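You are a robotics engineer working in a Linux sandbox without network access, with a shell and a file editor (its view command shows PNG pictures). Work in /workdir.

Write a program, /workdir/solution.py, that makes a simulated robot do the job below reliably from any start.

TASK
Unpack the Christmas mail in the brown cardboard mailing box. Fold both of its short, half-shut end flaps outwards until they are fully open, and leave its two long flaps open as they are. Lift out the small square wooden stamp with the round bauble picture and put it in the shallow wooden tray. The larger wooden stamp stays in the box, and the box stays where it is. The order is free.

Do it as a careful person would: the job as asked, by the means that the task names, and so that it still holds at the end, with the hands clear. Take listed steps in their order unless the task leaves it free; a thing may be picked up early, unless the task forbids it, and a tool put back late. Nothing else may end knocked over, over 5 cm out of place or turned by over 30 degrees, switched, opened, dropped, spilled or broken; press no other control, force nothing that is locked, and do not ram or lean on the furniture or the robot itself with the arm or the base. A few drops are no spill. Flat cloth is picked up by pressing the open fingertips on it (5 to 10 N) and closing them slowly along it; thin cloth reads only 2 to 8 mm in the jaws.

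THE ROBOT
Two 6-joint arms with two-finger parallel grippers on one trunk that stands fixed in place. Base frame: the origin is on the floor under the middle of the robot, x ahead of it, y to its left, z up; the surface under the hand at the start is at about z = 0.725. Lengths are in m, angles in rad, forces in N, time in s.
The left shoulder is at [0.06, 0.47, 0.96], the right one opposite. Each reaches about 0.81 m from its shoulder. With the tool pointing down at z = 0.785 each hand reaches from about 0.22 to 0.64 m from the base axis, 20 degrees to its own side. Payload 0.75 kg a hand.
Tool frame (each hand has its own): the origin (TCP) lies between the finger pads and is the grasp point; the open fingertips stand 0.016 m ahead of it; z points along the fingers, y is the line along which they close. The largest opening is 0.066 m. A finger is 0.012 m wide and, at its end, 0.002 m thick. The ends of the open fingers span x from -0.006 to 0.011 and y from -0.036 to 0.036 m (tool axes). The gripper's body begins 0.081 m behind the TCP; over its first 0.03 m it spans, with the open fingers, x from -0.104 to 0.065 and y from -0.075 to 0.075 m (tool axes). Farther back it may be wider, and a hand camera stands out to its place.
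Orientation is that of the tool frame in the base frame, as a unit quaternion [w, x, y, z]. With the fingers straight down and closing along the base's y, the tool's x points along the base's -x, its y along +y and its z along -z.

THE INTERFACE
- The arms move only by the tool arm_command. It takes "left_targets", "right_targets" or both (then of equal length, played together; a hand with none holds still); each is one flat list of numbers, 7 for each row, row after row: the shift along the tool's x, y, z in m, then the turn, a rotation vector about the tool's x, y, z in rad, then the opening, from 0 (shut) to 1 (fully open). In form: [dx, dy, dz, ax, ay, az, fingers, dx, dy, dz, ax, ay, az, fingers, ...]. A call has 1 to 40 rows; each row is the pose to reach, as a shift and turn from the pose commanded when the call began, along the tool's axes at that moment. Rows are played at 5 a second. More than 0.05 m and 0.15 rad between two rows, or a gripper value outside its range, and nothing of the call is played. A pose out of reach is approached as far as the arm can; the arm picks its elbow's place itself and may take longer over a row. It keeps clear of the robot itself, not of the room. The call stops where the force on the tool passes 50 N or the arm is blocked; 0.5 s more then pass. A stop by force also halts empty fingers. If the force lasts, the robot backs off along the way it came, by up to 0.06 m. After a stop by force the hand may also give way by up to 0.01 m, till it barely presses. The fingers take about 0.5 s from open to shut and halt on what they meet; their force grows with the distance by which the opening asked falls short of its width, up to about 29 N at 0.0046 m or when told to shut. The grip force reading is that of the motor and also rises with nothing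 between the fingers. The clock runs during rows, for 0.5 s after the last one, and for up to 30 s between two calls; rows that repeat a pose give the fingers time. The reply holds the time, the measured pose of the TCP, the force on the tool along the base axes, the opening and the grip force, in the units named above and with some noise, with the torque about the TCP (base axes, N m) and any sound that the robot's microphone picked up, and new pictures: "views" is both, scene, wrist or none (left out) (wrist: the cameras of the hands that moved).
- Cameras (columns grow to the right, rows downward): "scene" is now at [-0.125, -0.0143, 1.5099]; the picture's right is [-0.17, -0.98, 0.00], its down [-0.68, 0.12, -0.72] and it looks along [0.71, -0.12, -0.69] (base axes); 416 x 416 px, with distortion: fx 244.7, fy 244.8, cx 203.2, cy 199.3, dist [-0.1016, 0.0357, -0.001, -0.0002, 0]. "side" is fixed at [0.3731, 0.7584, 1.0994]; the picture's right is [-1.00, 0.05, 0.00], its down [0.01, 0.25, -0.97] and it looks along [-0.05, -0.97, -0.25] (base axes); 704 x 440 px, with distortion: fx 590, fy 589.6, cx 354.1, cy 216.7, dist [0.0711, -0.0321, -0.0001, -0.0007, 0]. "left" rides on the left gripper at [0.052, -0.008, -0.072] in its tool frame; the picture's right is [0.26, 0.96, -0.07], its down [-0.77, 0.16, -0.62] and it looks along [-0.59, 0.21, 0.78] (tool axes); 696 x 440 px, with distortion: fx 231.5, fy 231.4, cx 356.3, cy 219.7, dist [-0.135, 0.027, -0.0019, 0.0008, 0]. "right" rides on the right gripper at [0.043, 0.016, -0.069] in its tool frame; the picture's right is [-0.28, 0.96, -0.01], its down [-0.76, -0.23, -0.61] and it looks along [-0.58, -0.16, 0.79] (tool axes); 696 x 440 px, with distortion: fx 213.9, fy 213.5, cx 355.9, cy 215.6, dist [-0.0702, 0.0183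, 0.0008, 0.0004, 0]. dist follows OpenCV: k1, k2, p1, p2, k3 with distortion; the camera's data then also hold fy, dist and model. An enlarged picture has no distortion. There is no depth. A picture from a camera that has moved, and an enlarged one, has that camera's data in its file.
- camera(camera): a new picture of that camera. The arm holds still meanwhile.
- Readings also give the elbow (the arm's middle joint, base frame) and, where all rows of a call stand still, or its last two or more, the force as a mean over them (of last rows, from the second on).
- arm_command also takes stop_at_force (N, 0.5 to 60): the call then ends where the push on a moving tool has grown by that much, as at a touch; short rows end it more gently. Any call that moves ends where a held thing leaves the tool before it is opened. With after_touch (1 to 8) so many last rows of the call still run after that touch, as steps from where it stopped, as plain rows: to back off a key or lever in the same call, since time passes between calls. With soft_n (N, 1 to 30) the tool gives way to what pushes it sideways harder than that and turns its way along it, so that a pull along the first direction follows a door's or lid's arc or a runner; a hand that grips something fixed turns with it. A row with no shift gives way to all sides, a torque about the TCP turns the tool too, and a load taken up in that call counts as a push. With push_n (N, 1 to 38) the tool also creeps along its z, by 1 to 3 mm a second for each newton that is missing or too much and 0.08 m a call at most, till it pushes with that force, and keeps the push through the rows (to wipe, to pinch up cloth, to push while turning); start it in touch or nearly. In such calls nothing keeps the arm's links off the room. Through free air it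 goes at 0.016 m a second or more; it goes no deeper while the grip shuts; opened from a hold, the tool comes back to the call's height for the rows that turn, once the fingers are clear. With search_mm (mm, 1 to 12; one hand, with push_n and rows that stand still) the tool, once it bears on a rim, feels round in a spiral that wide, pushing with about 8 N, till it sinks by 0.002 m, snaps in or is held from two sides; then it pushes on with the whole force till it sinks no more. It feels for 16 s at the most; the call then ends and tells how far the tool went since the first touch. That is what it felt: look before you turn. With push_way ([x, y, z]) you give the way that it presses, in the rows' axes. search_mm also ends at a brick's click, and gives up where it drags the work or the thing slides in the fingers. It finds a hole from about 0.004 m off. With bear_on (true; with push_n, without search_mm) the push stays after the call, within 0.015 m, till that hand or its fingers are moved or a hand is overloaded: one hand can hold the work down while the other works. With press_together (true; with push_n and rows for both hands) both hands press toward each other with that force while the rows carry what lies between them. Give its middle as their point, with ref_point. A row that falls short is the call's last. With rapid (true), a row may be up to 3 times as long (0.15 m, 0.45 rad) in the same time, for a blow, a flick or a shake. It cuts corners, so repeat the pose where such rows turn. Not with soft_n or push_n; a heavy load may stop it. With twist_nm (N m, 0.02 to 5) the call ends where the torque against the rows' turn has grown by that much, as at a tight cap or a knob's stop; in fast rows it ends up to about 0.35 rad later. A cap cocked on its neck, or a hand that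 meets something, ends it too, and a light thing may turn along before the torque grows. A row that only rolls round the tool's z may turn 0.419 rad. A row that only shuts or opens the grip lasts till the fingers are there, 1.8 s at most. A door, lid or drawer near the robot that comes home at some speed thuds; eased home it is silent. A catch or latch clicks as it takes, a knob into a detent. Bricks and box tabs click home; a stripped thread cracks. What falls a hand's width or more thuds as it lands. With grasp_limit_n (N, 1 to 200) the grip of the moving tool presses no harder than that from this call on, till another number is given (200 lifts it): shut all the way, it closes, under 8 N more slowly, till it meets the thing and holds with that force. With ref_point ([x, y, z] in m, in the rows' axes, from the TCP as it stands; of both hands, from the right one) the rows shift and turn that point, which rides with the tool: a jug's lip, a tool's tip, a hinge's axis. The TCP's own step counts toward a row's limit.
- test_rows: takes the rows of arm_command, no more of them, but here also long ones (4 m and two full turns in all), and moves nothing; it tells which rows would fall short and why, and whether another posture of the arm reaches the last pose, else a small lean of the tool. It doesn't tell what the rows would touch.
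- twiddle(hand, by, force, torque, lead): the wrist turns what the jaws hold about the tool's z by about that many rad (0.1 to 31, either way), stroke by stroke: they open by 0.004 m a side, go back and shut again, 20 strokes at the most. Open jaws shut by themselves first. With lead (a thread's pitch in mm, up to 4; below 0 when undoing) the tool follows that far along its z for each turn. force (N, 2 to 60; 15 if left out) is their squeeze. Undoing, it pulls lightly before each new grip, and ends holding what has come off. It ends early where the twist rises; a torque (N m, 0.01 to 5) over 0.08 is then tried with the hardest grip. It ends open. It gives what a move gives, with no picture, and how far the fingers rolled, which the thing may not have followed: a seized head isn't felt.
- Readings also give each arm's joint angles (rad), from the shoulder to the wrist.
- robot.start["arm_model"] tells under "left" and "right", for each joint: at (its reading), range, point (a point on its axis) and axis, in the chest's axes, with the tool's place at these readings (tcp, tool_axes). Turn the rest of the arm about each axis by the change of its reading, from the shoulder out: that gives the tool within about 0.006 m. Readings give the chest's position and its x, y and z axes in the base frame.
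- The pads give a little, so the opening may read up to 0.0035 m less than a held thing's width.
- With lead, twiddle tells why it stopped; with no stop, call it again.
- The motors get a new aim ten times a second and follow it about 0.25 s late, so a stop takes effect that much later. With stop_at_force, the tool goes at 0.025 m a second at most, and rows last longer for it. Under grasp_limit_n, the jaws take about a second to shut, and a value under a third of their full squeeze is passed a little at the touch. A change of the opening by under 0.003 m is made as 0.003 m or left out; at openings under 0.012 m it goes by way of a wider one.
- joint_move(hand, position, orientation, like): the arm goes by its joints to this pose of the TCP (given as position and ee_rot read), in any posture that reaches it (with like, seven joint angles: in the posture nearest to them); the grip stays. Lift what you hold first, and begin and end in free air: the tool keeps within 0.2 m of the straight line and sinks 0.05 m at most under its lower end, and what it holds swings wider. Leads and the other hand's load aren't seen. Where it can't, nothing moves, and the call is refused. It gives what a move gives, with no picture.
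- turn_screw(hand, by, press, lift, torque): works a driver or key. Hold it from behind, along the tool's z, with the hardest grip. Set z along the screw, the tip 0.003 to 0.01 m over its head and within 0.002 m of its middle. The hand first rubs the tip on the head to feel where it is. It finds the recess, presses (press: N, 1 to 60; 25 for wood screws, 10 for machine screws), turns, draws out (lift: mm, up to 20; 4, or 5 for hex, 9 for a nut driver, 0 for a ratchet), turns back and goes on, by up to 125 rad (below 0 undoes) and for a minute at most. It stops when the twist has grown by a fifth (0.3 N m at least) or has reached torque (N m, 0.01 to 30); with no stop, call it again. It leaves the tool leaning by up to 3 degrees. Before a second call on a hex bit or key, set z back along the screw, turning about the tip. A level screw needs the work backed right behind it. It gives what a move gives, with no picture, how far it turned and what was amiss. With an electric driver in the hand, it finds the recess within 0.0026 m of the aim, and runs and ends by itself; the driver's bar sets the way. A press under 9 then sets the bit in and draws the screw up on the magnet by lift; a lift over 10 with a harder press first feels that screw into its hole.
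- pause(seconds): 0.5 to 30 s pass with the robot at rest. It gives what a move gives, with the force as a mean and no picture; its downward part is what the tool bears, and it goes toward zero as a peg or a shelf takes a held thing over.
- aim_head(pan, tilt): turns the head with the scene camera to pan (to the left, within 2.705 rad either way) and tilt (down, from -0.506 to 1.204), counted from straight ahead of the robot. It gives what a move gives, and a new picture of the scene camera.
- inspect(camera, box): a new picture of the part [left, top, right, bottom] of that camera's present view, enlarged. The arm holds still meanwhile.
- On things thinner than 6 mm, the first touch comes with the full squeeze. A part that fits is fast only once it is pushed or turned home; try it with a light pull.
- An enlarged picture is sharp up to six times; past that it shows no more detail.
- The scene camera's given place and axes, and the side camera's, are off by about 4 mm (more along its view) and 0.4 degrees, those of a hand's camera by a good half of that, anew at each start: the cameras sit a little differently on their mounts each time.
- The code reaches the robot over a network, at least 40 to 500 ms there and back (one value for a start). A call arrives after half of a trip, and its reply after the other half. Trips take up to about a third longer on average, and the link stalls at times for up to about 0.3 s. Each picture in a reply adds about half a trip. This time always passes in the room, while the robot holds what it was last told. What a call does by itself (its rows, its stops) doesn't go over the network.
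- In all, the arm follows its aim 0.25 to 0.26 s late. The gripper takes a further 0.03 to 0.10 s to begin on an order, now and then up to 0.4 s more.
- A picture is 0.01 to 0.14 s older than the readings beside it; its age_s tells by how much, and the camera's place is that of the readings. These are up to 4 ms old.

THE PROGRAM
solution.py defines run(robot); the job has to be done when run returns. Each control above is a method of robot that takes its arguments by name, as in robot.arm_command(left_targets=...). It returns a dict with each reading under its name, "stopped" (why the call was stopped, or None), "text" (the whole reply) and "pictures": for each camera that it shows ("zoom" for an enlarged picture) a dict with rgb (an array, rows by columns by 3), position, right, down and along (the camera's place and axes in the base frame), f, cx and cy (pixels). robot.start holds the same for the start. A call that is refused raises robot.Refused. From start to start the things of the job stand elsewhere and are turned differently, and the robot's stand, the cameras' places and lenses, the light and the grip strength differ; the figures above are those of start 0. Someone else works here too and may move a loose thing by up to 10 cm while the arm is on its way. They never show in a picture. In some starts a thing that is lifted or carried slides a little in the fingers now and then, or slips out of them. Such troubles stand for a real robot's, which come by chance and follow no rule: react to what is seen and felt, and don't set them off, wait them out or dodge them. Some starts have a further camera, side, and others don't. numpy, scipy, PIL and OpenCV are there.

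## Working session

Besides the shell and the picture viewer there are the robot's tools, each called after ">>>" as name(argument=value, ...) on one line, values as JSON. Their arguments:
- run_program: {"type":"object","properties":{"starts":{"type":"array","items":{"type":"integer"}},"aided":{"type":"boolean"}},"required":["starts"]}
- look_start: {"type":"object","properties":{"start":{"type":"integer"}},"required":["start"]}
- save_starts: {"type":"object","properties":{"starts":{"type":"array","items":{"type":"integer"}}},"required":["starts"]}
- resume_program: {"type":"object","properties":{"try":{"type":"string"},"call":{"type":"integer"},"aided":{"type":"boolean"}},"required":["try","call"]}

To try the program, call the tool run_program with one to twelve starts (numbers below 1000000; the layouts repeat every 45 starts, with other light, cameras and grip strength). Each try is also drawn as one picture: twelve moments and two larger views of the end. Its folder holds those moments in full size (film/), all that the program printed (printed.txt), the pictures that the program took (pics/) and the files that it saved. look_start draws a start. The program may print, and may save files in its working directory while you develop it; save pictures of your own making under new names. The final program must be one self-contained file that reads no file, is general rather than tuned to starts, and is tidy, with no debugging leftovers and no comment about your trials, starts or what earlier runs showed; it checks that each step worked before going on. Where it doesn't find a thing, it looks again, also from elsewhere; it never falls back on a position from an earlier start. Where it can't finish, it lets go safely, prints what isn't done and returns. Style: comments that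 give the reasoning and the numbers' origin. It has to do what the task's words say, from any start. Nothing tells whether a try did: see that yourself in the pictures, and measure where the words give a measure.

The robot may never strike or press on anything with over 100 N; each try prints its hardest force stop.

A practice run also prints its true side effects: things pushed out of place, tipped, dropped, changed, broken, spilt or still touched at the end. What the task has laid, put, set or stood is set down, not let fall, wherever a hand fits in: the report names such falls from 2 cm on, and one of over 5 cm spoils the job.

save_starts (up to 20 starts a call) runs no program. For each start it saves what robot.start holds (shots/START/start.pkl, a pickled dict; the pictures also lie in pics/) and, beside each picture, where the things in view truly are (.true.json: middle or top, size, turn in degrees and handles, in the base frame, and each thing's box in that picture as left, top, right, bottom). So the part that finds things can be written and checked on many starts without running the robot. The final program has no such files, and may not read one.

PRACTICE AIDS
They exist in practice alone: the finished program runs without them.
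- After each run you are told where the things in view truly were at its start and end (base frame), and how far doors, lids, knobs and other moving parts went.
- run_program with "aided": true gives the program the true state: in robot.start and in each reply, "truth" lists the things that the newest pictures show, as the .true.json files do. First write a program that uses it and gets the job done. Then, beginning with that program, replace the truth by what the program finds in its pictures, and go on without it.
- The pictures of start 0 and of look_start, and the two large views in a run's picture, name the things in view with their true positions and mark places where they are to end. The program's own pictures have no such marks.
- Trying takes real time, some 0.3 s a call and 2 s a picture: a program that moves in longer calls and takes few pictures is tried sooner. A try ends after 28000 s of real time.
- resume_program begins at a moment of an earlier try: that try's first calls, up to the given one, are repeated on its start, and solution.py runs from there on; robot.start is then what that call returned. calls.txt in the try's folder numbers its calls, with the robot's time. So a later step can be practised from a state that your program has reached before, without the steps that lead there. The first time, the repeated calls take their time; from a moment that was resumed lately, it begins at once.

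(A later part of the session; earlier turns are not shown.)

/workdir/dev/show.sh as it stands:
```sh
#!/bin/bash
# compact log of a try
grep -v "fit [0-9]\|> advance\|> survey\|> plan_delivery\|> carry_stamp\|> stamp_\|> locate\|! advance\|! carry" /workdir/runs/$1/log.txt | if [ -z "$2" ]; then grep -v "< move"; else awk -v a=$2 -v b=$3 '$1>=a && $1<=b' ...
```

>>> run_program(starts=[212,213,214,215,216,217,218,219,220,221,222,223])

```text
start 212: the program ran to its end; ended at 339 s after 142 calls; force stops 0; side effects: none; picture: runs/018_start212/film.png
truly, at the start (base frame, m): mailing box left flap middle [0.506, 0.246, 0.902], turned to 30.0 degrees (shut 0.0, open 112.0); mailing box right flap middle [0.528, -0.04, 0.902], turned to 30.0 degrees (shut 0.0, open 106.0); bauble stamp middle [0.517, 0.103, 0.857], turned -86.0 degrees; wooden stamp tray top [0.533, -0.302, 0.823], turned -96.0 degrees; mailing box front flap middle [0.441, 0.098, 0.919], turned to 116.0 degrees (shut 0.0, open 116.0); postal scale tare button middle [0.536, 0.832, 0.837], slid to -0.0 (shut 0.0, open 0.002); mailing box middle [0.517, 0.103, 0.854], turned -86.0 degrees; snowflake stamp middle [0.593, -0.209, 0.835], turned -103.0 degrees; gingerbread stamp middle [0.517, 0.103, 0.833], turned -86.0 degrees; mailing box back flap middle [0.584, 0.108, 0.922], turned to 99.0 degrees (shut 0.0, open 99.0); wooden stamp tray middle [0.533, -0.302, 0.832], turned -96.0 degrees; tree stamp middle [0.583, -0.298, 0.835], turned -100.0 degrees; postal scale middle [0.622, 0.899, 0.826], turned -85.0 degrees; star stamp middle [0.579, -0.387, 0.835], turned -91.0 degrees
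truly, at the end (base frame, m): mailing box left flap middle [0.502, 0.287, 0.911], turned to 126.0 degrees (shut 0.0, open 112.0); mailing box right flap middle [0.53, -0.08, 0.911], turned to 125.2 degrees (shut 0.0, open 106.0); bauble stamp middle [0.5, -0.273, 0.835], turned 92.0 degrees; wooden stamp tray top [0.535, -0.302, 0.823], turned -96.0 degrees; star stamp middle [0.58, -0.386, 0.835], turned -91.0 degrees; wooden stamp tray middle [0.535, -0.302, 0.832], turned -96.0 degrees; ink mixing tile middle [0.647, -0.567, 0.821], turned -135.0 degrees; tree stamp middle [0.585, -0.297, 0.835], turned -100.0 degrees
truly, parts that move: mailing box left flap turns from 0 (shut) to 112 (open) degrees: 30 at the start, 30 to 126 on the way, 126 at the end; mailing box right flap turns from 0 (shut) to 106 (open) degrees: 30 at the start, 29.8 to 125.2 on the way, 125.2 at the end; mailing box front flap turns from 0 (shut) to 116 (open) degrees: 116 at the start, 116 to 116.2 on the way, 116.2 at the end; postal scale tare button slides from 0 (shut) to 2 (open) mm: -0 at the start, -0 to -0 on the way, -0 at the end; mailing box back flap turns from 0 (shut) to 99 (open) degrees: 99 at the start, 99 to 99 on the way, 99 at the end
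Broke off: the hand and the head don't agree on the box
Done: both end flaps are open and the bauble stamp lies in the tray.

start 213: the program ran to its end; ended at 315 s after 135 calls; force stops 0; side effects: none; picture: runs/018_start213/film.png
truly, at the start (base frame, m): mailing box left flap middle [0.455, 0.285, 0.788], turned to 30.0 degrees (shut 0.0, open 112.0); mailing box right flap middle [0.432, 0.042, 0.788], turned to 30.0 degrees (shut 0.0, open 106.0); bauble stamp middle [0.444, 0.164, 0.748], turned -95.0 degrees; wooden stamp tray top [0.504, -0.251, 0.715], turned -164.0 degrees; mailing box front flap middle [0.379, 0.17, 0.803], turned to 116.0 degrees (shut 0.0, open 116.0); mailing box back flap middle [0.501, 0.158, 0.805], turned to 99.0 degrees (shut 0.0, open 99.0); mailing box middle [0.444, 0.164, 0.744], turned -95.0 degrees; gingerbread stamp middle [0.444, 0.164, 0.725], turned -95.0 degrees; wooden stamp tray middle [0.504, -0.251, 0.723], turned -164.0 degrees; star stamp middle [0.45, -0.317, 0.727], turned -159.0 degrees; tree stamp middle [0.525, -0.291, 0.727], turned -168.0 degrees; snowflake stamp middle [0.601, -0.269, 0.727], turned -171.0 degrees; white wrapping paper middle [0.68, 0.217, 0.728]; paper gift bag middle [0.693, 0.215, 0.721]; large cellophane bag middle [0.696, 0.195, 0.727]
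truly, at the end (base frame, m): mailing box left flap middle [0.47, 0.312, 0.797], turned to 119.2 degrees (shut 0.0, open 112.0); mailing box right flap middle [0.43, 0.0, 0.794], turned to 133.5 degrees (shut 0.0, open 106.0); bauble stamp middle [0.453, -0.233, 0.727], turned 91.0 degrees; wooden stamp tray top [0.504, -0.25, 0.715], turned -164.0 degrees; star stamp middle [0.45, -0.317, 0.727], turned -159.0 degrees; ink mixing tile middle [0.55, -0.455, 0.713], turned -83.0 degrees
truly, parts that move: mailing box left flap turns from 0 (shut) to 112 (open) degrees: 30 at the start, 30 to 120.6 on the way, 119.2 at the end; mailing box right flap turns from 0 (shut) to 106 (open) degrees: 30 at the start, 29.8 to 133.5 on the way, 133.5 at the end; mailing box front flap turns from 0 (shut) to 116 (open) degrees: 116 at the start, 116 to 116.4 on the way, 116.4 at the end; mailing box back flap turns from 0 (shut) to 99 (open) degrees: 99 at the start, 99 to 99.1 on the way, 99.1 at the end
Done: both end flaps are open and the bauble stamp lies in the tray.

start 214: the program ran to its end; ended at 366 s after 138 calls; force stops 0; side effects: none; picture: runs/018_start214/film.png
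truly, at the start (base frame, m): mailing box left flap middle [0.457, 0.296, 0.874], turned to 30.0 degrees (shut 0.0, open 112.0); mailing box right flap middle [0.44, -0.008, 0.874], turned to 30.0 degrees (shut 0.0, open 106.0); bauble stamp middle [0.448, 0.144, 0.825], turned -93.0 degrees; wooden stamp tray top [0.388, -0.213, 0.788], turned -25.0 degrees; mailing box front flap middle [0.368, 0.149, 0.892], turned to 116.0 degrees (shut 0.0, open 116.0); snowflake stamp middle [0.311, -0.123, 0.801], turned -32.0 degrees; tree stamp middle [0.399, -0.164, 0.801], turned -29.0 degrees; mailing box back flap middle [0.52, 0.14, 0.895], turned to 99.0 degrees (shut 0.0, open 99.0); mailing box middle [0.448, 0.144, 0.822], turned -93.0 degrees; wooden stamp tray middle [0.388, -0.213, 0.796], turned -25.0 degrees; gingerbread stamp middle [0.448, 0.144, 0.799], turned -93.0 degrees; star stamp middle [0.489, -0.201, 0.801], turned -20.0 degrees
truly, at the end (base frame, m): mailing box left flap middle [0.456, 0.345, 0.881], turned to 131.4 degrees (shut 0.0, open 112.0); mailing box right flap middle [0.433, -0.046, 0.885], turned to 119.9 degrees (shut 0.0, open 106.0); bauble stamp middle [0.368, -0.236, 0.801], turned -89.0 degrees; wooden stamp tray top [0.388, -0.213, 0.788], turned -25.0 degrees; ink mixing tile middle [0.528, -0.611, 0.786], turned -80.0 degrees; mailing box front flap middle [0.364, 0.152, 0.892], turned to 116.4 degrees (shut 0.0, open 116.0); wooden stamp tray middle [0.388, -0.213, 0.796], turned -25.0 degrees
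truly, parts that move: mailing box left flap turns from 0 (shut) to 112 (open) degrees: 30 at the start, 30 to 131.4 on the way, 131.4 at the end; mailing box right flap turns from 0 (shut) to 106 (open) degrees: 30 at the start, 29.7 to 119.9 on the way, 119.9 at the end; mailing box front flap turns from 0 (shut) to 116 (open) degrees: 116 at the start, 116 to 116.4 on the way, 116.4 at the end; mailing box back flap turns from 0 (shut) to 99 (open) degrees: 99 at the start, 99 to 99.1 on the way, 99.1 at the end
Done: both end flaps are open and the bauble stamp lies in the tray.

start 215: the program ran to its end; ended at 682 s after 485 calls; force stops 0; side effects: stamp bauble tipped; stamp bauble on the floor; stamp bauble was dropped, not set down; picture: runs/018_start215/film.png
truly, at the start (base frame, m): mailing box left flap middle [0.526, 0.258, 0.82], turned to 30.0 degrees (shut 0.0, open 112.0); mailing box right flap middle [0.495, 0.011, 0.82], turned to 30.0 degrees (shut 0.0, open 106.0); bauble stamp middle [0.511, 0.134, 0.776], turned -97.0 degrees; wooden stamp tray top [0.465, -0.195, 0.741], turned 33.0 degrees; mailing box front flap middle [0.445, 0.142, 0.836], turned to 116.0 degrees (shut 0.0, open 116.0); snowflake stamp middle [0.362, -0.206, 0.753], turned 26.0 degrees; tree stamp middle [0.432, -0.16, 0.753], turned 29.0 degrees; star stamp middle [0.5, -0.111, 0.753], turned 38.0 degrees; wooden stamp tray middle [0.465, -0.195, 0.749], turned 33.0 degrees; mailing box back flap middle [0.569, 0.127, 0.838], turned to 99.0 degrees (shut 0.0, open 99.0); mailing box middle [0.511, 0.134, 0.773], turned -97.0 degrees; gingerbread stamp middle [0.511, 0.134, 0.752], turned -97.0 degrees
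truly, at the end (base frame, m): mailing box left flap middle [0.529, 0.303, 0.829], turned to 122.7 degrees (shut 0.0, open 112.0); mailing box right flap middle [0.495, -0.012, 0.829], turned to 120.8 degrees (shut 0.0, open 106.0); bauble stamp middle [0.307, -0.241, 0.026], turned -70.0 degrees; wooden stamp tray top [0.465, -0.195, 0.741], turned 33.0 degrees; ink mixing tile middle [0.526, -0.511, 0.739], turned -153.0 degrees
truly, parts that move: mailing box left flap turns from 0 (shut) to 112 (open) degrees: 30 at the start, 30 to 122.7 on the way, 122.7 at the end; mailing box right flap turns from 0 (shut) to 106 (open) degrees: 30 at the start, 29.8 to 120.8 on the way, 120.8 at the end; mailing box front flap turns from 0 (shut) to 116 (open) degrees: 116 at the start, 116 to 116.2 on the way, 116.2 at the end; mailing box back flap turns from 0 (shut) to 99 (open) degrees: 99 at the start, 99 to 99.1 on the way, 99.1 at the end
Broke off: the right arm stopped in row 7 (right hand): the held thing left the tool; the commanded pose is now the measured one
Broke off: the right arm stopped in row 19 (right hand): the held thing left the tool; the commanded pose is now the measured one
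Broke off: the bauble stamp was not found
Broke off: the bauble stamp was not found
Broke off: the bauble stamp was not found
Broke off: the bauble stamp was not found
Broke off: the bauble stamp was not found
Broke off: the bauble stamp was not found
Broke off: the bauble stamp was not found
Broke off: the bauble stamp was not found
Broke off: the bauble stamp was not found
Broke off: the bauble stamp was not found
Broke off: the bauble stamp was not found
Broke off: the bauble stamp was not found
Broke off: the bauble stamp was not found
Broke off: the bauble stamp was not found
Broke off: the bauble stamp was not found
Broke off: the bauble stamp was not found
Broke off: the bauble stamp was not found
Broke off: the bauble stamp was not found
Not done: the stamp

start 216: the program ran to its end; ended at 324 s after 136 calls; force stops 0; side effects: none; picture: runs/018_start216/film.png
truly, at the start (base frame, m): mailing box left flap middle [0.427, 0.267, 0.815], turned to 30.0 degrees (shut 0.0, open 112.0); mailing box right flap middle [0.466, 0.012, 0.815], turned to 30.0 degrees (shut 0.0, open 106.0); bauble stamp middle [0.446, 0.14, 0.77], turned -81.0 degrees; wooden stamp tray top [0.421, -0.229, 0.738], turned -38.0 degrees; mailing box front flap middle [0.379, 0.13, 0.831], turned to 116.0 degrees (shut 0.0, open 116.0); mailing box back flap middle [0.506, 0.149, 0.833], turned to 99.0 degrees (shut 0.0, open 99.0); mailing box middle [0.446, 0.14, 0.769], turned -81.0 degrees; gingerbread stamp middle [0.446, 0.14, 0.748], turned -81.0 degrees; snowflake stamp middle [0.368, -0.126, 0.749], turned -45.0 degrees; tree stamp middle [0.443, -0.184, 0.749], turned -42.0 degrees; wooden stamp tray middle [0.421, -0.229, 0.746], turned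 -38.0 degrees; star stamp middle [0.52, -0.239, 0.749], turned -33.0 degrees; white wrapping paper middle [0.69, 0.166, 0.752]; paper gift bag middle [0.703, 0.163, 0.745]; large cellophane bag middle [0.705, 0.142, 0.751]; white chipboard tag middle [0.679, 0.511, 0.733], turned 6.0 degrees
truly, at the end (base frame, m): mailing box left flap middle [0.418, 0.312, 0.823], turned to 124.7 degrees (shut 0.0, open 112.0); mailing box right flap middle [0.461, -0.016, 0.823], turned to 124.8 degrees (shut 0.0, open 106.0); bauble stamp middle [0.439, -0.27, 0.749], turned -178.0 degrees; wooden stamp tray top [0.421, -0.229, 0.738], turned -38.0 degrees; ink mixing tile middle [0.539, -0.517, 0.736], turned -70.0 degrees
truly, parts that move: mailing box left flap turns from 0 (shut) to 112 (open) degrees: 30 at the start, 30 to 124.7 on the way, 124.7 at the end; mailing box right flap turns from 0 (shut) to 106 (open) degrees: 30 at the start, 29.8 to 124.8 on the way, 124.8 at the end; mailing box front flap turns from 0 (shut) to 116 (open) degrees: 116 at the start, 116 to 116.4 on the way, 116.4 at the end; mailing box back flap turns from 0 (shut) to 99 (open) degrees: 99 at the start, 99 to 99.1 on the way, 99.1 at the end
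Done: both end flaps are open and the bauble stamp lies in the tray.

start 217: the program ran to its end; ended at 313 s after 136 calls; force stops 0; side effects: none; picture: runs/018_start217/film.png
truly, at the start (base frame, m): mailing box left flap middle [0.452, 0.323, 0.813], turned to 30.0 degrees (shut 0.0, open 112.0); mailing box right flap middle [0.492, 0.077, 0.813], turned to 30.0 degrees (shut 0.0, open 106.0); bauble stamp middle [0.472, 0.2, 0.768], turned -81.0 degrees; wooden stamp tray top [0.455, -0.207, 0.735], turned -69.0 degrees; mailing box front flap middle [0.407, 0.189, 0.828], turned to 116.0 degrees (shut 0.0, open 116.0); mailing box back flap middle [0.53, 0.209, 0.83], turned to 99.0 degrees (shut 0.0, open 99.0); snowflake stamp middle [0.462, -0.098, 0.747], turned -76.0 degrees; mailing box middle [0.472, 0.2, 0.766], turned -81.0 degrees; gingerbread stamp middle [0.472, 0.2, 0.745], turned -81.0 degrees; tree stamp middle [0.493, -0.181, 0.747], turned -74.0 degrees; wooden stamp tray middle [0.455, -0.207, 0.744], turned -69.0 degrees; star stamp middle [0.529, -0.263, 0.747], turned -65.0 degrees
truly, at the end (base frame, m): mailing box left flap middle [0.455, 0.356, 0.821], turned to 121.7 degrees (shut 0.0, open 112.0); mailing box right flap middle [0.494, 0.036, 0.818], turned to 133.2 degrees (shut 0.0, open 106.0); bauble stamp middle [0.453, -0.266, 0.747], turned -178.0 degrees; wooden stamp tray top [0.455, -0.206, 0.735], turned -69.0 degrees; mailing box front flap middle [0.408, 0.19, 0.828], turned to 116.2 degrees (shut 0.0, open 116.0); mailing box back flap middle [0.533, 0.205, 0.83], turned to 99.1 degrees (shut 0.0, open 99.0)
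truly, parts that move: mailing box left flap turns from 0 (shut) to 112 (open) degrees: 30 at the start, 30 to 121.7 on the way, 121.7 at the end; mailing box right flap turns from 0 (shut) to 106 (open) degrees: 30 at the start, 29.8 to 133.2 on the way, 133.2 at the end; mailing box front flap turns from 0 (shut) to 116 (open) degrees: 116 at the start, 116 to 116.2 on the way, 116.2 at the end; mailing box back flap turns from 0 (shut) to 99 (open) degrees: 99 at the start, 99 to 99.1 on the way, 99.1 at the end
Done: both end flaps are open and the bauble stamp lies in the tray.

start 218: the program ran to its end; ended at 317 s after 130 calls; force stops 0; side effects: none; picture: runs/018_start218/film.png
truly, at the start (base frame, m): mailing box left flap middle [0.55, 0.334, 0.913], turned to 30.0 degrees (shut 0.0, open 112.0); mailing box right flap middle [0.52, 0.036, 0.913], turned to 30.0 degrees (shut 0.0, open 106.0); bauble stamp middle [0.535, 0.185, 0.864], turned -96.0 degrees; wooden stamp tray top [0.457, -0.128, 0.827], turned -178.0 degrees; mailing box front flap middle [0.456, 0.193, 0.931], turned to 116.0 degrees (shut 0.0, open 116.0); star stamp middle [0.375, -0.191, 0.84], turned -173.0 degrees; wooden stamp tray middle [0.457, -0.128, 0.836], turned -178.0 degrees; tree stamp middle [0.469, -0.183, 0.84], turned 177.0 degrees; snowflake stamp middle [0.563, -0.18, 0.84], turned 175.0 degrees; mailing box back flap middle [0.605, 0.178, 0.933], turned to 99.0 degrees (shut 0.0, open 99.0); mailing box middle [0.535, 0.185, 0.861], turned -96.0 degrees; gingerbread stamp middle [0.535, 0.185, 0.838], turned -96.0 degrees
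truly, at the end (base frame, m): mailing box left flap middle [0.554, 0.376, 0.923], turned to 120.4 degrees (shut 0.0, open 112.0); mailing box right flap middle [0.509, -0.001, 0.924], turned to 118.4 degrees (shut 0.0, open 106.0); bauble stamp middle [0.359, -0.074, 0.84], turned -1.0 degrees; wooden stamp tray top [0.457, -0.129, 0.827], turned -178.0 degrees; ink mixing tile middle [0.562, -0.574, 0.824], turned -63.0 degrees; mailing box front flap middle [0.453, 0.197, 0.931], turned to 116.1 degrees (shut 0.0, open 116.0); star stamp middle [0.375, -0.192, 0.84], turned -173.0 degrees; tree stamp middle [0.469, -0.183, 0.84], turned 178.0 degrees
truly, parts that move: mailing box left flap turns from 0 (shut) to 112 (open) degrees: 30 at the start, 30 to 120.4 on the way, 120.4 at the end; mailing box right flap turns from 0 (shut) to 106 (open) degrees: 30 at the start, 29.9 to 118.4 on the way, 118.4 at the end; mailing box front flap turns from 0 (shut) to 116 (open) degrees: 116 at the start, 116 to 116.1 on the way, 116.1 at the end; mailing box back flap turns from 0 (shut) to 99 (open) degrees: 99 at the start, 99 to 99 on the way, 99 at the end
Done: both end flaps are open and the bauble stamp lies in the tray.

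start 219: the program ran to its end; ended at 436 s after 159 calls; force stops 0; side effects: none; picture: runs/018_start219/film.png
truly, at the start (base frame, m): mailing box left flap middle [0.534, 0.272, 0.797], turned to 30.0 degrees (shut 0.0, open 112.0); mailing box right flap middle [0.539, 0.018, 0.797], turned to 30.0 degrees (shut 0.0, open 106.0); bauble stamp middle [0.536, 0.145, 0.751], turned -89.0 degrees; wooden stamp tray top [0.509, -0.203, 0.72], turned -113.0 degrees; mailing box front flap middle [0.469, 0.144, 0.813], turned to 116.0 degrees (shut 0.0, open 116.0); mailing box back flap middle [0.596, 0.146, 0.815], turned to 99.0 degrees (shut 0.0, open 99.0); mailing box middle [0.536, 0.145, 0.751], turned -89.0 degrees; gingerbread stamp middle [0.536, 0.145, 0.73], turned -89.0 degrees; wooden stamp tray middle [0.509, -0.203, 0.728], turned -113.0 degrees
truly, at the end (base frame, m): mailing box left flap middle [0.541, 0.31, 0.807], turned to 118.8 degrees (shut 0.0, open 112.0); mailing box right flap middle [0.537, -0.015, 0.805], turned to 126.7 degrees (shut 0.0, open 106.0); bauble stamp middle [0.47, -0.238, 0.731], turned -90.0 degrees; wooden stamp tray top [0.509, -0.203, 0.72], turned -113.0 degrees
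truly, parts that move: mailing box left flap turns from 0 (shut) to 112 (open) degrees: 30 at the start, 30 to 118.8 on the way, 118.8 at the end; mailing box right flap turns from 0 (shut) to 106 (open) degrees: 30 at the start, 29.9 to 126.7 on the way, 126.7 at the end; mailing box front flap turns from 0 (shut) to 116 (open) degrees: 116 at the start, 116 to 116.2 on the way, 116.2 at the end; mailing box back flap turns from 0 (shut) to 99 (open) degrees: 99 at the start, 99 to 99.1 on the way, 99.1 at the end
Broke off: the tray may have been moved
Done: both end flaps are open and the bauble stamp lies in the tray.

start 220: the program ran to its end; ended at 302 s after 126 calls; force stops 0; side effects: none; picture: runs/018_start220/film.png
truly, at the start (base frame, m): mailing box left flap middle [0.528, 0.27, 0.8], turned to 30.0 degrees (shut 0.0, open 112.0); mailing box right flap middle [0.49, 0.012, 0.8], turned to 30.0 degrees (shut 0.0, open 106.0); bauble stamp middle [0.509, 0.141, 0.751], turned -98.0 degrees; wooden stamp tray top [0.384, -0.168, 0.721], turned 169.0 degrees; wooden stamp tray middle [0.384, -0.168, 0.728], turned 169.0 degrees; star stamp middle [0.305, -0.206, 0.732], turned 173.0 degrees; tree stamp middle [0.383, -0.217, 0.732], turned 164.0 degrees; mailing box front flap middle [0.44, 0.151, 0.816], turned to 116.0 degrees (shut 0.0, open 116.0); snowflake stamp middle [0.46, -0.233, 0.732], turned 162.0 degrees; mailing box back flap middle [0.57, 0.132, 0.819], turned to 99.0 degrees (shut 0.0, open 99.0); mailing box middle [0.509, 0.141, 0.753], turned -98.0 degrees; gingerbread stamp middle [0.509, 0.141, 0.73], turned -98.0 degrees
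truly, at the end (base frame, m): mailing box left flap middle [0.538, 0.303, 0.81], turned to 121.2 degrees (shut 0.0, open 112.0); mailing box right flap middle [0.481, -0.026, 0.809], turned to 124.1 degrees (shut 0.0, open 106.0); bauble stamp middle [0.345, -0.11, 0.732], turned 1.0 degrees; wooden stamp tray top [0.384, -0.168, 0.721], turned 169.0 degrees; ink mixing tile middle [0.513, -0.535, 0.719], turned -81.0 degrees
truly, parts that move: mailing box left flap turns from 0 (shut) to 112 (open) degrees: 30 at the start, 30 to 121.3 on the way, 121.2 at the end; mailing box right flap turns from 0 (shut) to 106 (open) degrees: 30 at the start, 29.8 to 124.1 on the way, 124.1 at the end; mailing box front flap turns from 0 (shut) to 116 (open) degrees: 116 at the start, 116 to 116.5 on the way, 116.5 at the end; mailing box back flap turns from 0 (shut) to 99 (open) degrees: 99 at the start, 99 to 99.1 on the way, 99.1 at the end; embossing press lever turns from 0 (shut) to 23 (open) degrees: -0 at the start, -0 to -0 on the way, -0 at the end
Done: both end flaps are open and the bauble stamp lies in the tray.

start 221: the program ran to its end; ended at 354 s after 139 calls; force stops 0; side effects: none; picture: runs/018_start221/film.png
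truly, at the start (base frame, m): mailing box left flap middle [0.473, 0.238, 0.888], turned to 30.0 degrees (shut 0.0, open 112.0); mailing box right flap middle [0.438, -0.038, 0.888], turned to 30.0 degrees (shut 0.0, open 106.0); bauble stamp middle [0.456, 0.1, 0.835], turned -97.0 degrees; wooden stamp tray top [0.429, -0.335, 0.802], turned 89.0 degrees; mailing box front flap middle [0.383, 0.109, 0.904], turned to 116.0 degrees (shut 0.0, open 116.0); star stamp middle [0.375, -0.255, 0.814], turned 94.0 degrees; mailing box back flap middle [0.52, 0.092, 0.907], turned to 99.0 degrees (shut 0.0, open 99.0); postal scale tare button middle [0.557, 0.784, 0.815], slid to -0.0 (shut 0.0, open 0.002); mailing box middle [0.456, 0.1, 0.836], turned -97.0 degrees; gingerbread stamp middle [0.456, 0.1, 0.811], turned -97.0 degrees; tree stamp middle [0.379, -0.344, 0.814], turned 85.0 degrees; wooden stamp tray middle [0.429, -0.335, 0.811], turned 89.0 degrees; snowflake stamp middle [0.377, -0.433, 0.814], turned 82.0 degrees; postal scale middle [0.647, 0.84, 0.805], turned -91.0 degrees
truly, at the end (base frame, m): mailing box left flap middle [0.484, 0.268, 0.898], turned to 119.7 degrees (shut 0.0, open 112.0); mailing box right flap middle [0.44, -0.082, 0.897], turned to 120.8 degrees (shut 0.0, open 106.0); bauble stamp middle [0.484, -0.35, 0.814], turned 89.0 degrees; wooden stamp tray top [0.429, -0.34, 0.802], turned 89.0 degrees; snowflake stamp middle [0.377, -0.435, 0.814], turned 82.0 degrees; tree stamp middle [0.379, -0.346, 0.814], turned 85.0 degrees; wooden stamp tray middle [0.429, -0.34, 0.811], turned 89.0 degrees; ink mixing tile middle [0.53, -0.641, 0.799], turned -65.0 degrees; star stamp middle [0.376, -0.257, 0.814], turned 93.0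 degrees
truly, parts that move: mailing box left flap turns from 0 (shut) to 112 (open) degrees: 30 at the start, 30 to 119.7 on the way, 119.7 at the end; mailing box right flap turns from 0 (shut) to 106 (open) degrees: 30 at the start, 29.9 to 123.1 on the way, 120.8 at the end; mailing box front flap turns from 0 (shut) to 116 (open) degrees: 116 at the start, 116 to 116.3 on the way, 116.3 at the end; mailing box back flap turns from 0 (shut) to 99 (open) degrees: 99 at the start, 99 to 99 on the way, 99 at the end; postal scale tare button slides from 0 (shut) to 2 (open) mm: -0 at the start, -0 to -0 on the way, -0 at the end
Done: both end flaps are open and the bauble stamp lies in the tray.

start 222: the program ran to its end; ended at 384 s after 141 calls; force stops 0; side effects: none; picture: runs/018_start222/film.png
truly, at the start (base frame, m): mailing box left flap middle [0.491, 0.284, 0.816], turned to 30.0 degrees (shut 0.0, open 112.0); mailing box right flap middle [0.512, 0.036, 0.816], turned to 30.0 degrees (shut 0.0, open 106.0); bauble stamp middle [0.501, 0.16, 0.771], turned -85.0 degrees; wooden stamp tray top [0.488, -0.175, 0.741], turned 18.0 degrees; mailing box front flap middle [0.436, 0.154, 0.831], turned to 116.0 degrees (shut 0.0, open 116.0); snowflake stamp middle [0.386, -0.16, 0.752], turned 11.0 degrees; mailing box back flap middle [0.56, 0.165, 0.833], turned to 99.0 degrees (shut 0.0, open 99.0); tree stamp middle [0.465, -0.135, 0.752], turned 14.0 degrees; mailing box middle [0.501, 0.16, 0.771], turned -85.0 degrees; wooden stamp tray middle [0.488, -0.175, 0.749], turned 18.0 degrees; gingerbread stamp middle [0.501, 0.16, 0.75], turned -85.0 degrees; star stamp middle [0.544, -0.105, 0.752], turned 23.0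 degrees; white wrapping paper middle [0.735, 0.204, 0.754]
truly, at the end (base frame, m): mailing box left flap middle [0.494, 0.316, 0.825], turned to 116.6 degrees (shut 0.0, open 112.0); mailing box right flap middle [0.514, 0.001, 0.824], turned to 121.3 degrees (shut 0.0, open 106.0); bauble stamp middle [0.497, -0.216, 0.752], turned 121.0 degrees; wooden stamp tray top [0.488, -0.175, 0.741], turned 18.0 degrees
truly, parts that move: mailing box left flap turns from 0 (shut) to 112 (open) degrees: 30 at the start, 30 to 116.6 on the way, 116.6 at the end; mailing box right flap turns from 0 (shut) to 106 (open) degrees: 30 at the start, 29.8 to 121.3 on the way, 121.3 at the end; mailing box front flap turns from 0 (shut) to 116 (open) degrees: 116 at the start, 116 to 116.3 on the way, 116.3 at the end; mailing box back flap turns from 0 (shut) to 99 (open) degrees: 99 at the start, 99 to 99.1 on the way, 99.1 at the end; embossing press lever turns from 0 (shut) to 23 (open) degrees: -0 at the start, -0 to -0 on the way, -0 at the end
Done: both end flaps are open and the bauble stamp lies in the tray.

start 223: the program ran to its end; ended at 359 s after 139 calls; force stops 0; side effects: none; picture: runs/018_start223/film.png
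truly, at the start (base frame, m): mailing box left flap middle [0.493, 0.264, 0.769], turned to 30.0 degrees (shut 0.0, open 112.0); mailing box right flap middle [0.48, 0.021, 0.769], turned to 30.0 degrees (shut 0.0, open 106.0); bauble stamp middle [0.487, 0.142, 0.727], turned -93.0 degrees; wooden stamp tray top [0.501, -0.182, 0.697], turned -76.0 degrees; mailing box front flap middle [0.422, 0.146, 0.784], turned to 116.0 degrees (shut 0.0, open 116.0); mailing box back flap middle [0.544, 0.139, 0.786], turned to 99.0 degrees (shut 0.0, open 99.0); mailing box middle [0.487, 0.142, 0.726], turned -93.0 degrees; gingerbread stamp middle [0.487, 0.142, 0.706], turned -93.0 degrees; snowflake stamp middle [0.527, -0.082, 0.708], turned -83.0 degrees; wooden stamp tray middle [0.501, -0.182, 0.705], turned -76.0 degrees; tree stamp middle [0.546, -0.161, 0.708], turned -81.0 degrees; white wrapping paper middle [0.711, 0.175, 0.71]; paper gift bag middle [0.723, 0.173, 0.704]; large cellophane bag middle [0.725, 0.152, 0.709]
truly, at the end (base frame, m): mailing box left flap middle [0.495, 0.299, 0.774], turned to 134.0 degrees (shut 0.0, open 112.0); mailing box right flap middle [0.48, -0.013, 0.778], turned to 118.2 degrees (shut 0.0, open 106.0); bauble stamp middle [0.481, -0.236, 0.708], turned 180.0 degrees; wooden stamp tray top [0.501, -0.182, 0.697], turned -76.0 degrees
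truly, parts that move: mailing box left flap turns from 0 (shut) to 112 (open) degrees: 30 at the start, 30 to 134 on the way, 134 at the end; mailing box right flap turns from 0 (shut) to 106 (open) degrees: 30 at the start, 29.9 to 118.2 on the way, 118.2 at the end; mailing box front flap turns from 0 (shut) to 116 (open) degrees: 116 at the start, 116 to 116.3 on the way, 116.3 at the end; mailing box back flap turns from 0 (shut) to 99 (open) degrees: 99 at the start, 99 to 99.1 on the way, 99.1 at the end
Done: both end flaps are open and the bauble stamp lies in the tray.
```

```bash
cd /workdir/dev && ./show.sh 018_start215 100 175; ./show.sh 018_start212 0 24; grep -A14 "> measure_height" ../runs/018_start212/log.txt | grep fit | cut -c1-120
```

```text
100 < move left [ 0.334 -0.013 0.933] err [1. 1. 2.] 3s
101 < move left [ 0.334 -0.013 0.786] err [-1. -1. 1.] 4s
101 > touch_down left
102 < move left [ 0.333 -0.014 0.779] err [0. 0. 0.] 1s
103 < move left [ 0.333 -0.014 0.771] err [-0. 0. -0.] 1s
104 < move left [ 0.333 -0.014 0.762] err [-0. 0. 4.] 2s
105 < move left [ 0.333 -0.014 0.759] err [ 2. -2. 7.] 2s
106 < move left [ 0.335 -0.016 0.766] err [0. 0. 0.] 2s
106 < touch_down [ 0.335 -0.016 0.766] 8s
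107 < grip left width 0.0589 at [ 0.336 -0.017 0.765] 1s
108 < move left [ 0.336 -0.017 0.933] err [ 0. 2. -2.] 3s
109 < grip left width 0.0659 at [ 0.336 -0.015 0.933] 1s
110 < move left [0.32 0.517 1.1 ] err [-1. -0. -3.] 3s
112 < confirm True 0.92 0.94 box(0.514 0.149 0.747 y-5.9 0.290 0.110 0.074 L126 R121 F117 B100)tray(0.467 -0.188 y-57.1 0.272 0.182 0.026) 3s
114 < stamp_outside Stamp(0.338 -0.015 0.770 y329.8 s0.0432) 1s
114 < locate_stamp Stamp(0.338 -0.015 0.770 y329.8 s0.0432) 1s
114 < plan_delivery plan(right -0.0057 [ 0.486 -0.224 0.775] z[ 0. 0. -1.] ) 6s
114 > pick . plan(right 0.0189 [ 0.338 -0.015 0.77 ] z[ 0. 0. -1.] [-0.528 0. 0. 0. 0. 0.016])
115 < move right [ 0.338 -0.015 0.933] err [ 1. -4. -8.] 4s
117 < look . off(9 2 7|-2.7 0.0 2.2)box 0.96 tray 0.94 2s
118 < move right [ 0.338 -0.015 0.805] err [1. 1. 2.] 3s
120 < sight_stamp Stamp(0.341 -0.014 0.766 y329.0 s0.0437) 0s
121 < move right [ 0.341 -0.014 0.792] err [-1. 0. 1.] 1s
122 < move right [ 0.341 -0.014 0.766] err [-0. -0. -0.] 2s
123 < grip right width 0.0429 at [ 0.341 -0.014 0.766] 1s
124 ! move Slip('the right arm stopped in row 7 (right hand): the held thing left the tool; the commanded pose is now the measured one')
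124 ! pick Slip('the right arm stopped in row 7 (right hand): the held thing left the tool; the commanded pose is now the measured one')
125 < move right [ 0.342 -0.012 0.933] err [-1. -0. 5.] 2s
126 < grip right width 0.0659 at [ 0.342 -0.012 0.941] 1s
127 < move right [ 0.32 -0.517 1.1 ] err [ 0. 0. -5.] 4s
129 < confirm True 0.91 0.94 box(0.513 0.149 0.747 y-5.9 0.290 0.110 0.074 L126 R121 F117 B100)tray(0.467 -0.188 y-57.1 0.272 0.182 0.026) 2s
131 < stamp_outside Stamp(0.337 -0.014 0.770 y335.5 s0.0431) 1s
131 < locate_stamp Stamp(0.337 -0.014 0.770 y335.5 s0.0431) 1s
131 < plan_delivery plan(right -0.0057 [ 0.486 -0.224 0.775] z[ 0. 0. -1.] ) 1s
131 > pick . plan(right 0.0191 [ 0.337 -0.014 0.77 ] z[ 0. 0. -1.] [-0.428 0. 0. 0. 0. 0.016])
132 < move right [ 0.337 -0.014 0.933] err [ 3. -4. -7.] 4s
134 < look . off(9 1 7|-2.7 -0.1 2.2)box 0.93 tray 0.93 2s
135 < move right [ 0.337 -0.014 0.805] err [-0. 2. 3.] 2s
137 < sight_stamp Stamp(0.339 -0.013 0.766 y334.8 s0.0437) 0s
138 < move right [ 0.339 -0.013 0.792] err [-1. -0. -0.] 1s
139 < move right [ 0.339 -0.013 0.766] err [-0. -2. -1.] 2s
140 < grip right width 0.0429 at [ 0.339 -0.015 0.764] 2s
141 SOUND ['heard: thud, thud']
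141 ! move Slip('the right arm stopped in row 19 (right hand): the held thing left the tool; the commanded pose is now the measured one')
141 ! pick Slip('the right arm stopped in row 19 (right hand): the held thing left the tool; the commanded pose is now the measured one')
142 < grip right width 0.0655 at [ 0.339 -0.013 0.936] 1s
143 < move right [ 0.32 -0.517 1.1 ] err [-0. -1. -1.] 4s
145 < confirm True 0.92 0.94 box(0.514 0.149 0.747 y-5.9 0.290 0.110 0.074 L126 R121 F117 B100)tray(0.467 -0.188 y-57.1 0.272 0.182 0.026) 2s
156 < move left [0.478 0.189 0.963] err [-2. -0. -3.] 3s
159 < move left [0.47 0.11 0.963] err [ 1. -0. 0.] 1s
161 < stamp_in_box [] 8s
161 > miss . the bauble stamp was not found
161 ! miss Trouble('the bauble stamp was not found')
161 ! locate_stamp Trouble('the bauble stamp was not found')
162 < move left [0.32 0.517 1.1 ] err [-2. -0. 4.] 4s
164 < confirm True 0.91 0.94 box(0.513 0.149 0.747 y-5.9 0.290 0.110 0.074 L126 R121 F117 B100)tray(0.467 -0.188 y-57.1 0.272 0.182 0.026) 2s
175 < move left [0.518 0.189 0.963] err [ 1. 3. -9.] 3s
 1 < move left [0.32 0.517 1.1 ] err [-3. -1. 1.] 2s
 2 < move right [ 0.32 -0.517 1.1 ] err [-3. -1. -0.] 3s
 2 > search_table . 0.000
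 6 < confirm True 0.96 0.96 box(0.565 0.105 0.768 y4.4 0.363 0.138 0.078 L29 R31 F115 B100)tray(0.585 -0.332 y-6.2 0.316 0.216 0.025) 3s
 6 < search_table True 6s
 6 > measure_height .
 7 < move left [0.469 0.149 1.101] err [ 3. -1. -5.] 3s
 9 > miss . the hand and the head don't agree on the box
 9 ! miss Trouble("the hand and the head don't agree on the box")
 9 ! measure_height Trouble("the hand and the head don't agree on the box")
 9 ! survey Trouble("the hand and the head don't agree on the box")
 10 < move left [0.32 0.517 1.1 ] err [-1. -1. 0.] 4s
 10 > search_table . -0.300
 14 < confirm True 0.96 0.93 box(0.563 0.107 0.768 y4.4 0.363 0.138 0.078 L29 R30 F115 B100)tray(0.583 -0.329 y-6.1 0.316 0.215 0.025) 3s
 14 < search_table True 6s
 14 > measure_height .
 15 < move left [0.486 0.163 1.1 ] err [ 0. 2. -7.] 3s
 18 < move left [0.5 0.147 1.041] err [ 0. -1. -1.] 2s
 21 < move left [0.484 0.09 1.041] err [ 2. 1. -4.] 1s
 23 < measure_height box(0.519 0.099 0.814 y4.4 0.340 0.128 0.075 L29 R30 F117 B98)off(-1 2 0|4.6 -1.8 -4.7) 15s
 23 > open_flap . left
 23 < flap plan(left 0.0056 [0.531 0.22 0.927] z[ 0.232 0.583 -0.779] ) 0s
 24 < move left [0.531 0.22 1.01 ] err [-1. -1. 5.] 2s
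  9       < fit 0.153 box(0.694 0.125 0.633 y4.4 0.430 0.163 0.093 L29 R31 F115 B100)2 0s
  9       < fit 0.142 box(0.697 0.125 0.629 y4.4 0.432 0.164 0.094 L29 R31 F115 B100)2 1s
  9       < fit 0.181 box(0.606 0.112 0.725 y4.4 0.385 0.146 0.083 L29 R31 F115 B100)2 1s
  9       < fit 0.573 box(0.562 0.105 0.771 y4.4 0.362 0.137 0.078 L29 R31 F115 B100)2 1s
  9       < fit 0.570 box(0.561 0.105 0.772 y4.4 0.362 0.137 0.078 L29 R31 F115 B100)2 0s
  9       < fit 0.644 box(0.520 0.099 0.815 y4.4 0.340 0.129 0.073 L29 R31 F115 B100)2 0s
  9       < fit 0.642 box(0.520 0.099 0.816 y4.4 0.340 0.129 0.073 L29 R31 F115 B100)2 1s
  9       < fit 0.559 box(0.503 0.096 0.834 y4.4 0.331 0.126 0.071 L29 R31 F115 B100)2 1s
  9       < fit 0.193 box(0.479 0.092 0.858 y4.4 0.319 0.121 0.068 L29 R31 F115 B100)2 0s
 17       < fit 0.125 box(0.678 0.128 0.648 y4.4 0.422 0.160 0.091 L29 R30 F115 B100)2 0s
 17       < fit 0.245 box(0.836 0.158 0.481 y4.4 0.505 0.191 0.110 L29 R30 F115 B100)2 0s
 17       < fit 0.127 box(0.694 0.131 0.631 y4.4 0.431 0.163 0.093 L29 R30 F115 B100)2 0s
 17       < fit 0.583 box(0.564 0.107 0.767 y4.4 0.364 0.138 0.078 L29 R30 F115 B100)2 0s
 17       < fit 0.584 box(0.564 0.107 0.767 y4.4 0.364 0.138 0.078 L29 R30 F115 B100)2 0s
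 17       < fit 0.850 box(0.516 0.098 0.818 y4.4 0.339 0.128 0.073 L29 R30 F115 B100)2 0s
 17       < fit 0.846 box(0.516 0.098 0.818 y4.4 0.339 0.128 0.073 L29 R30 F115 B100)2 0s
 17       < fit 0.478 box(0.480 0.092 0.856 y4.4 0.320 0.122 0.069 L29 R30 F115 B100)2 0s
 17       < fit 0.354 box(0.457 0.087 0.880 y4.4 0.309 0.117 0.066 L29 R30 F115 B100)2 0s
 23       < fit 0.899 box(0.519 0.099 0.814 y4.4 0.340 0.128 0.075 L29 R30 F117 B98)4 0s
```

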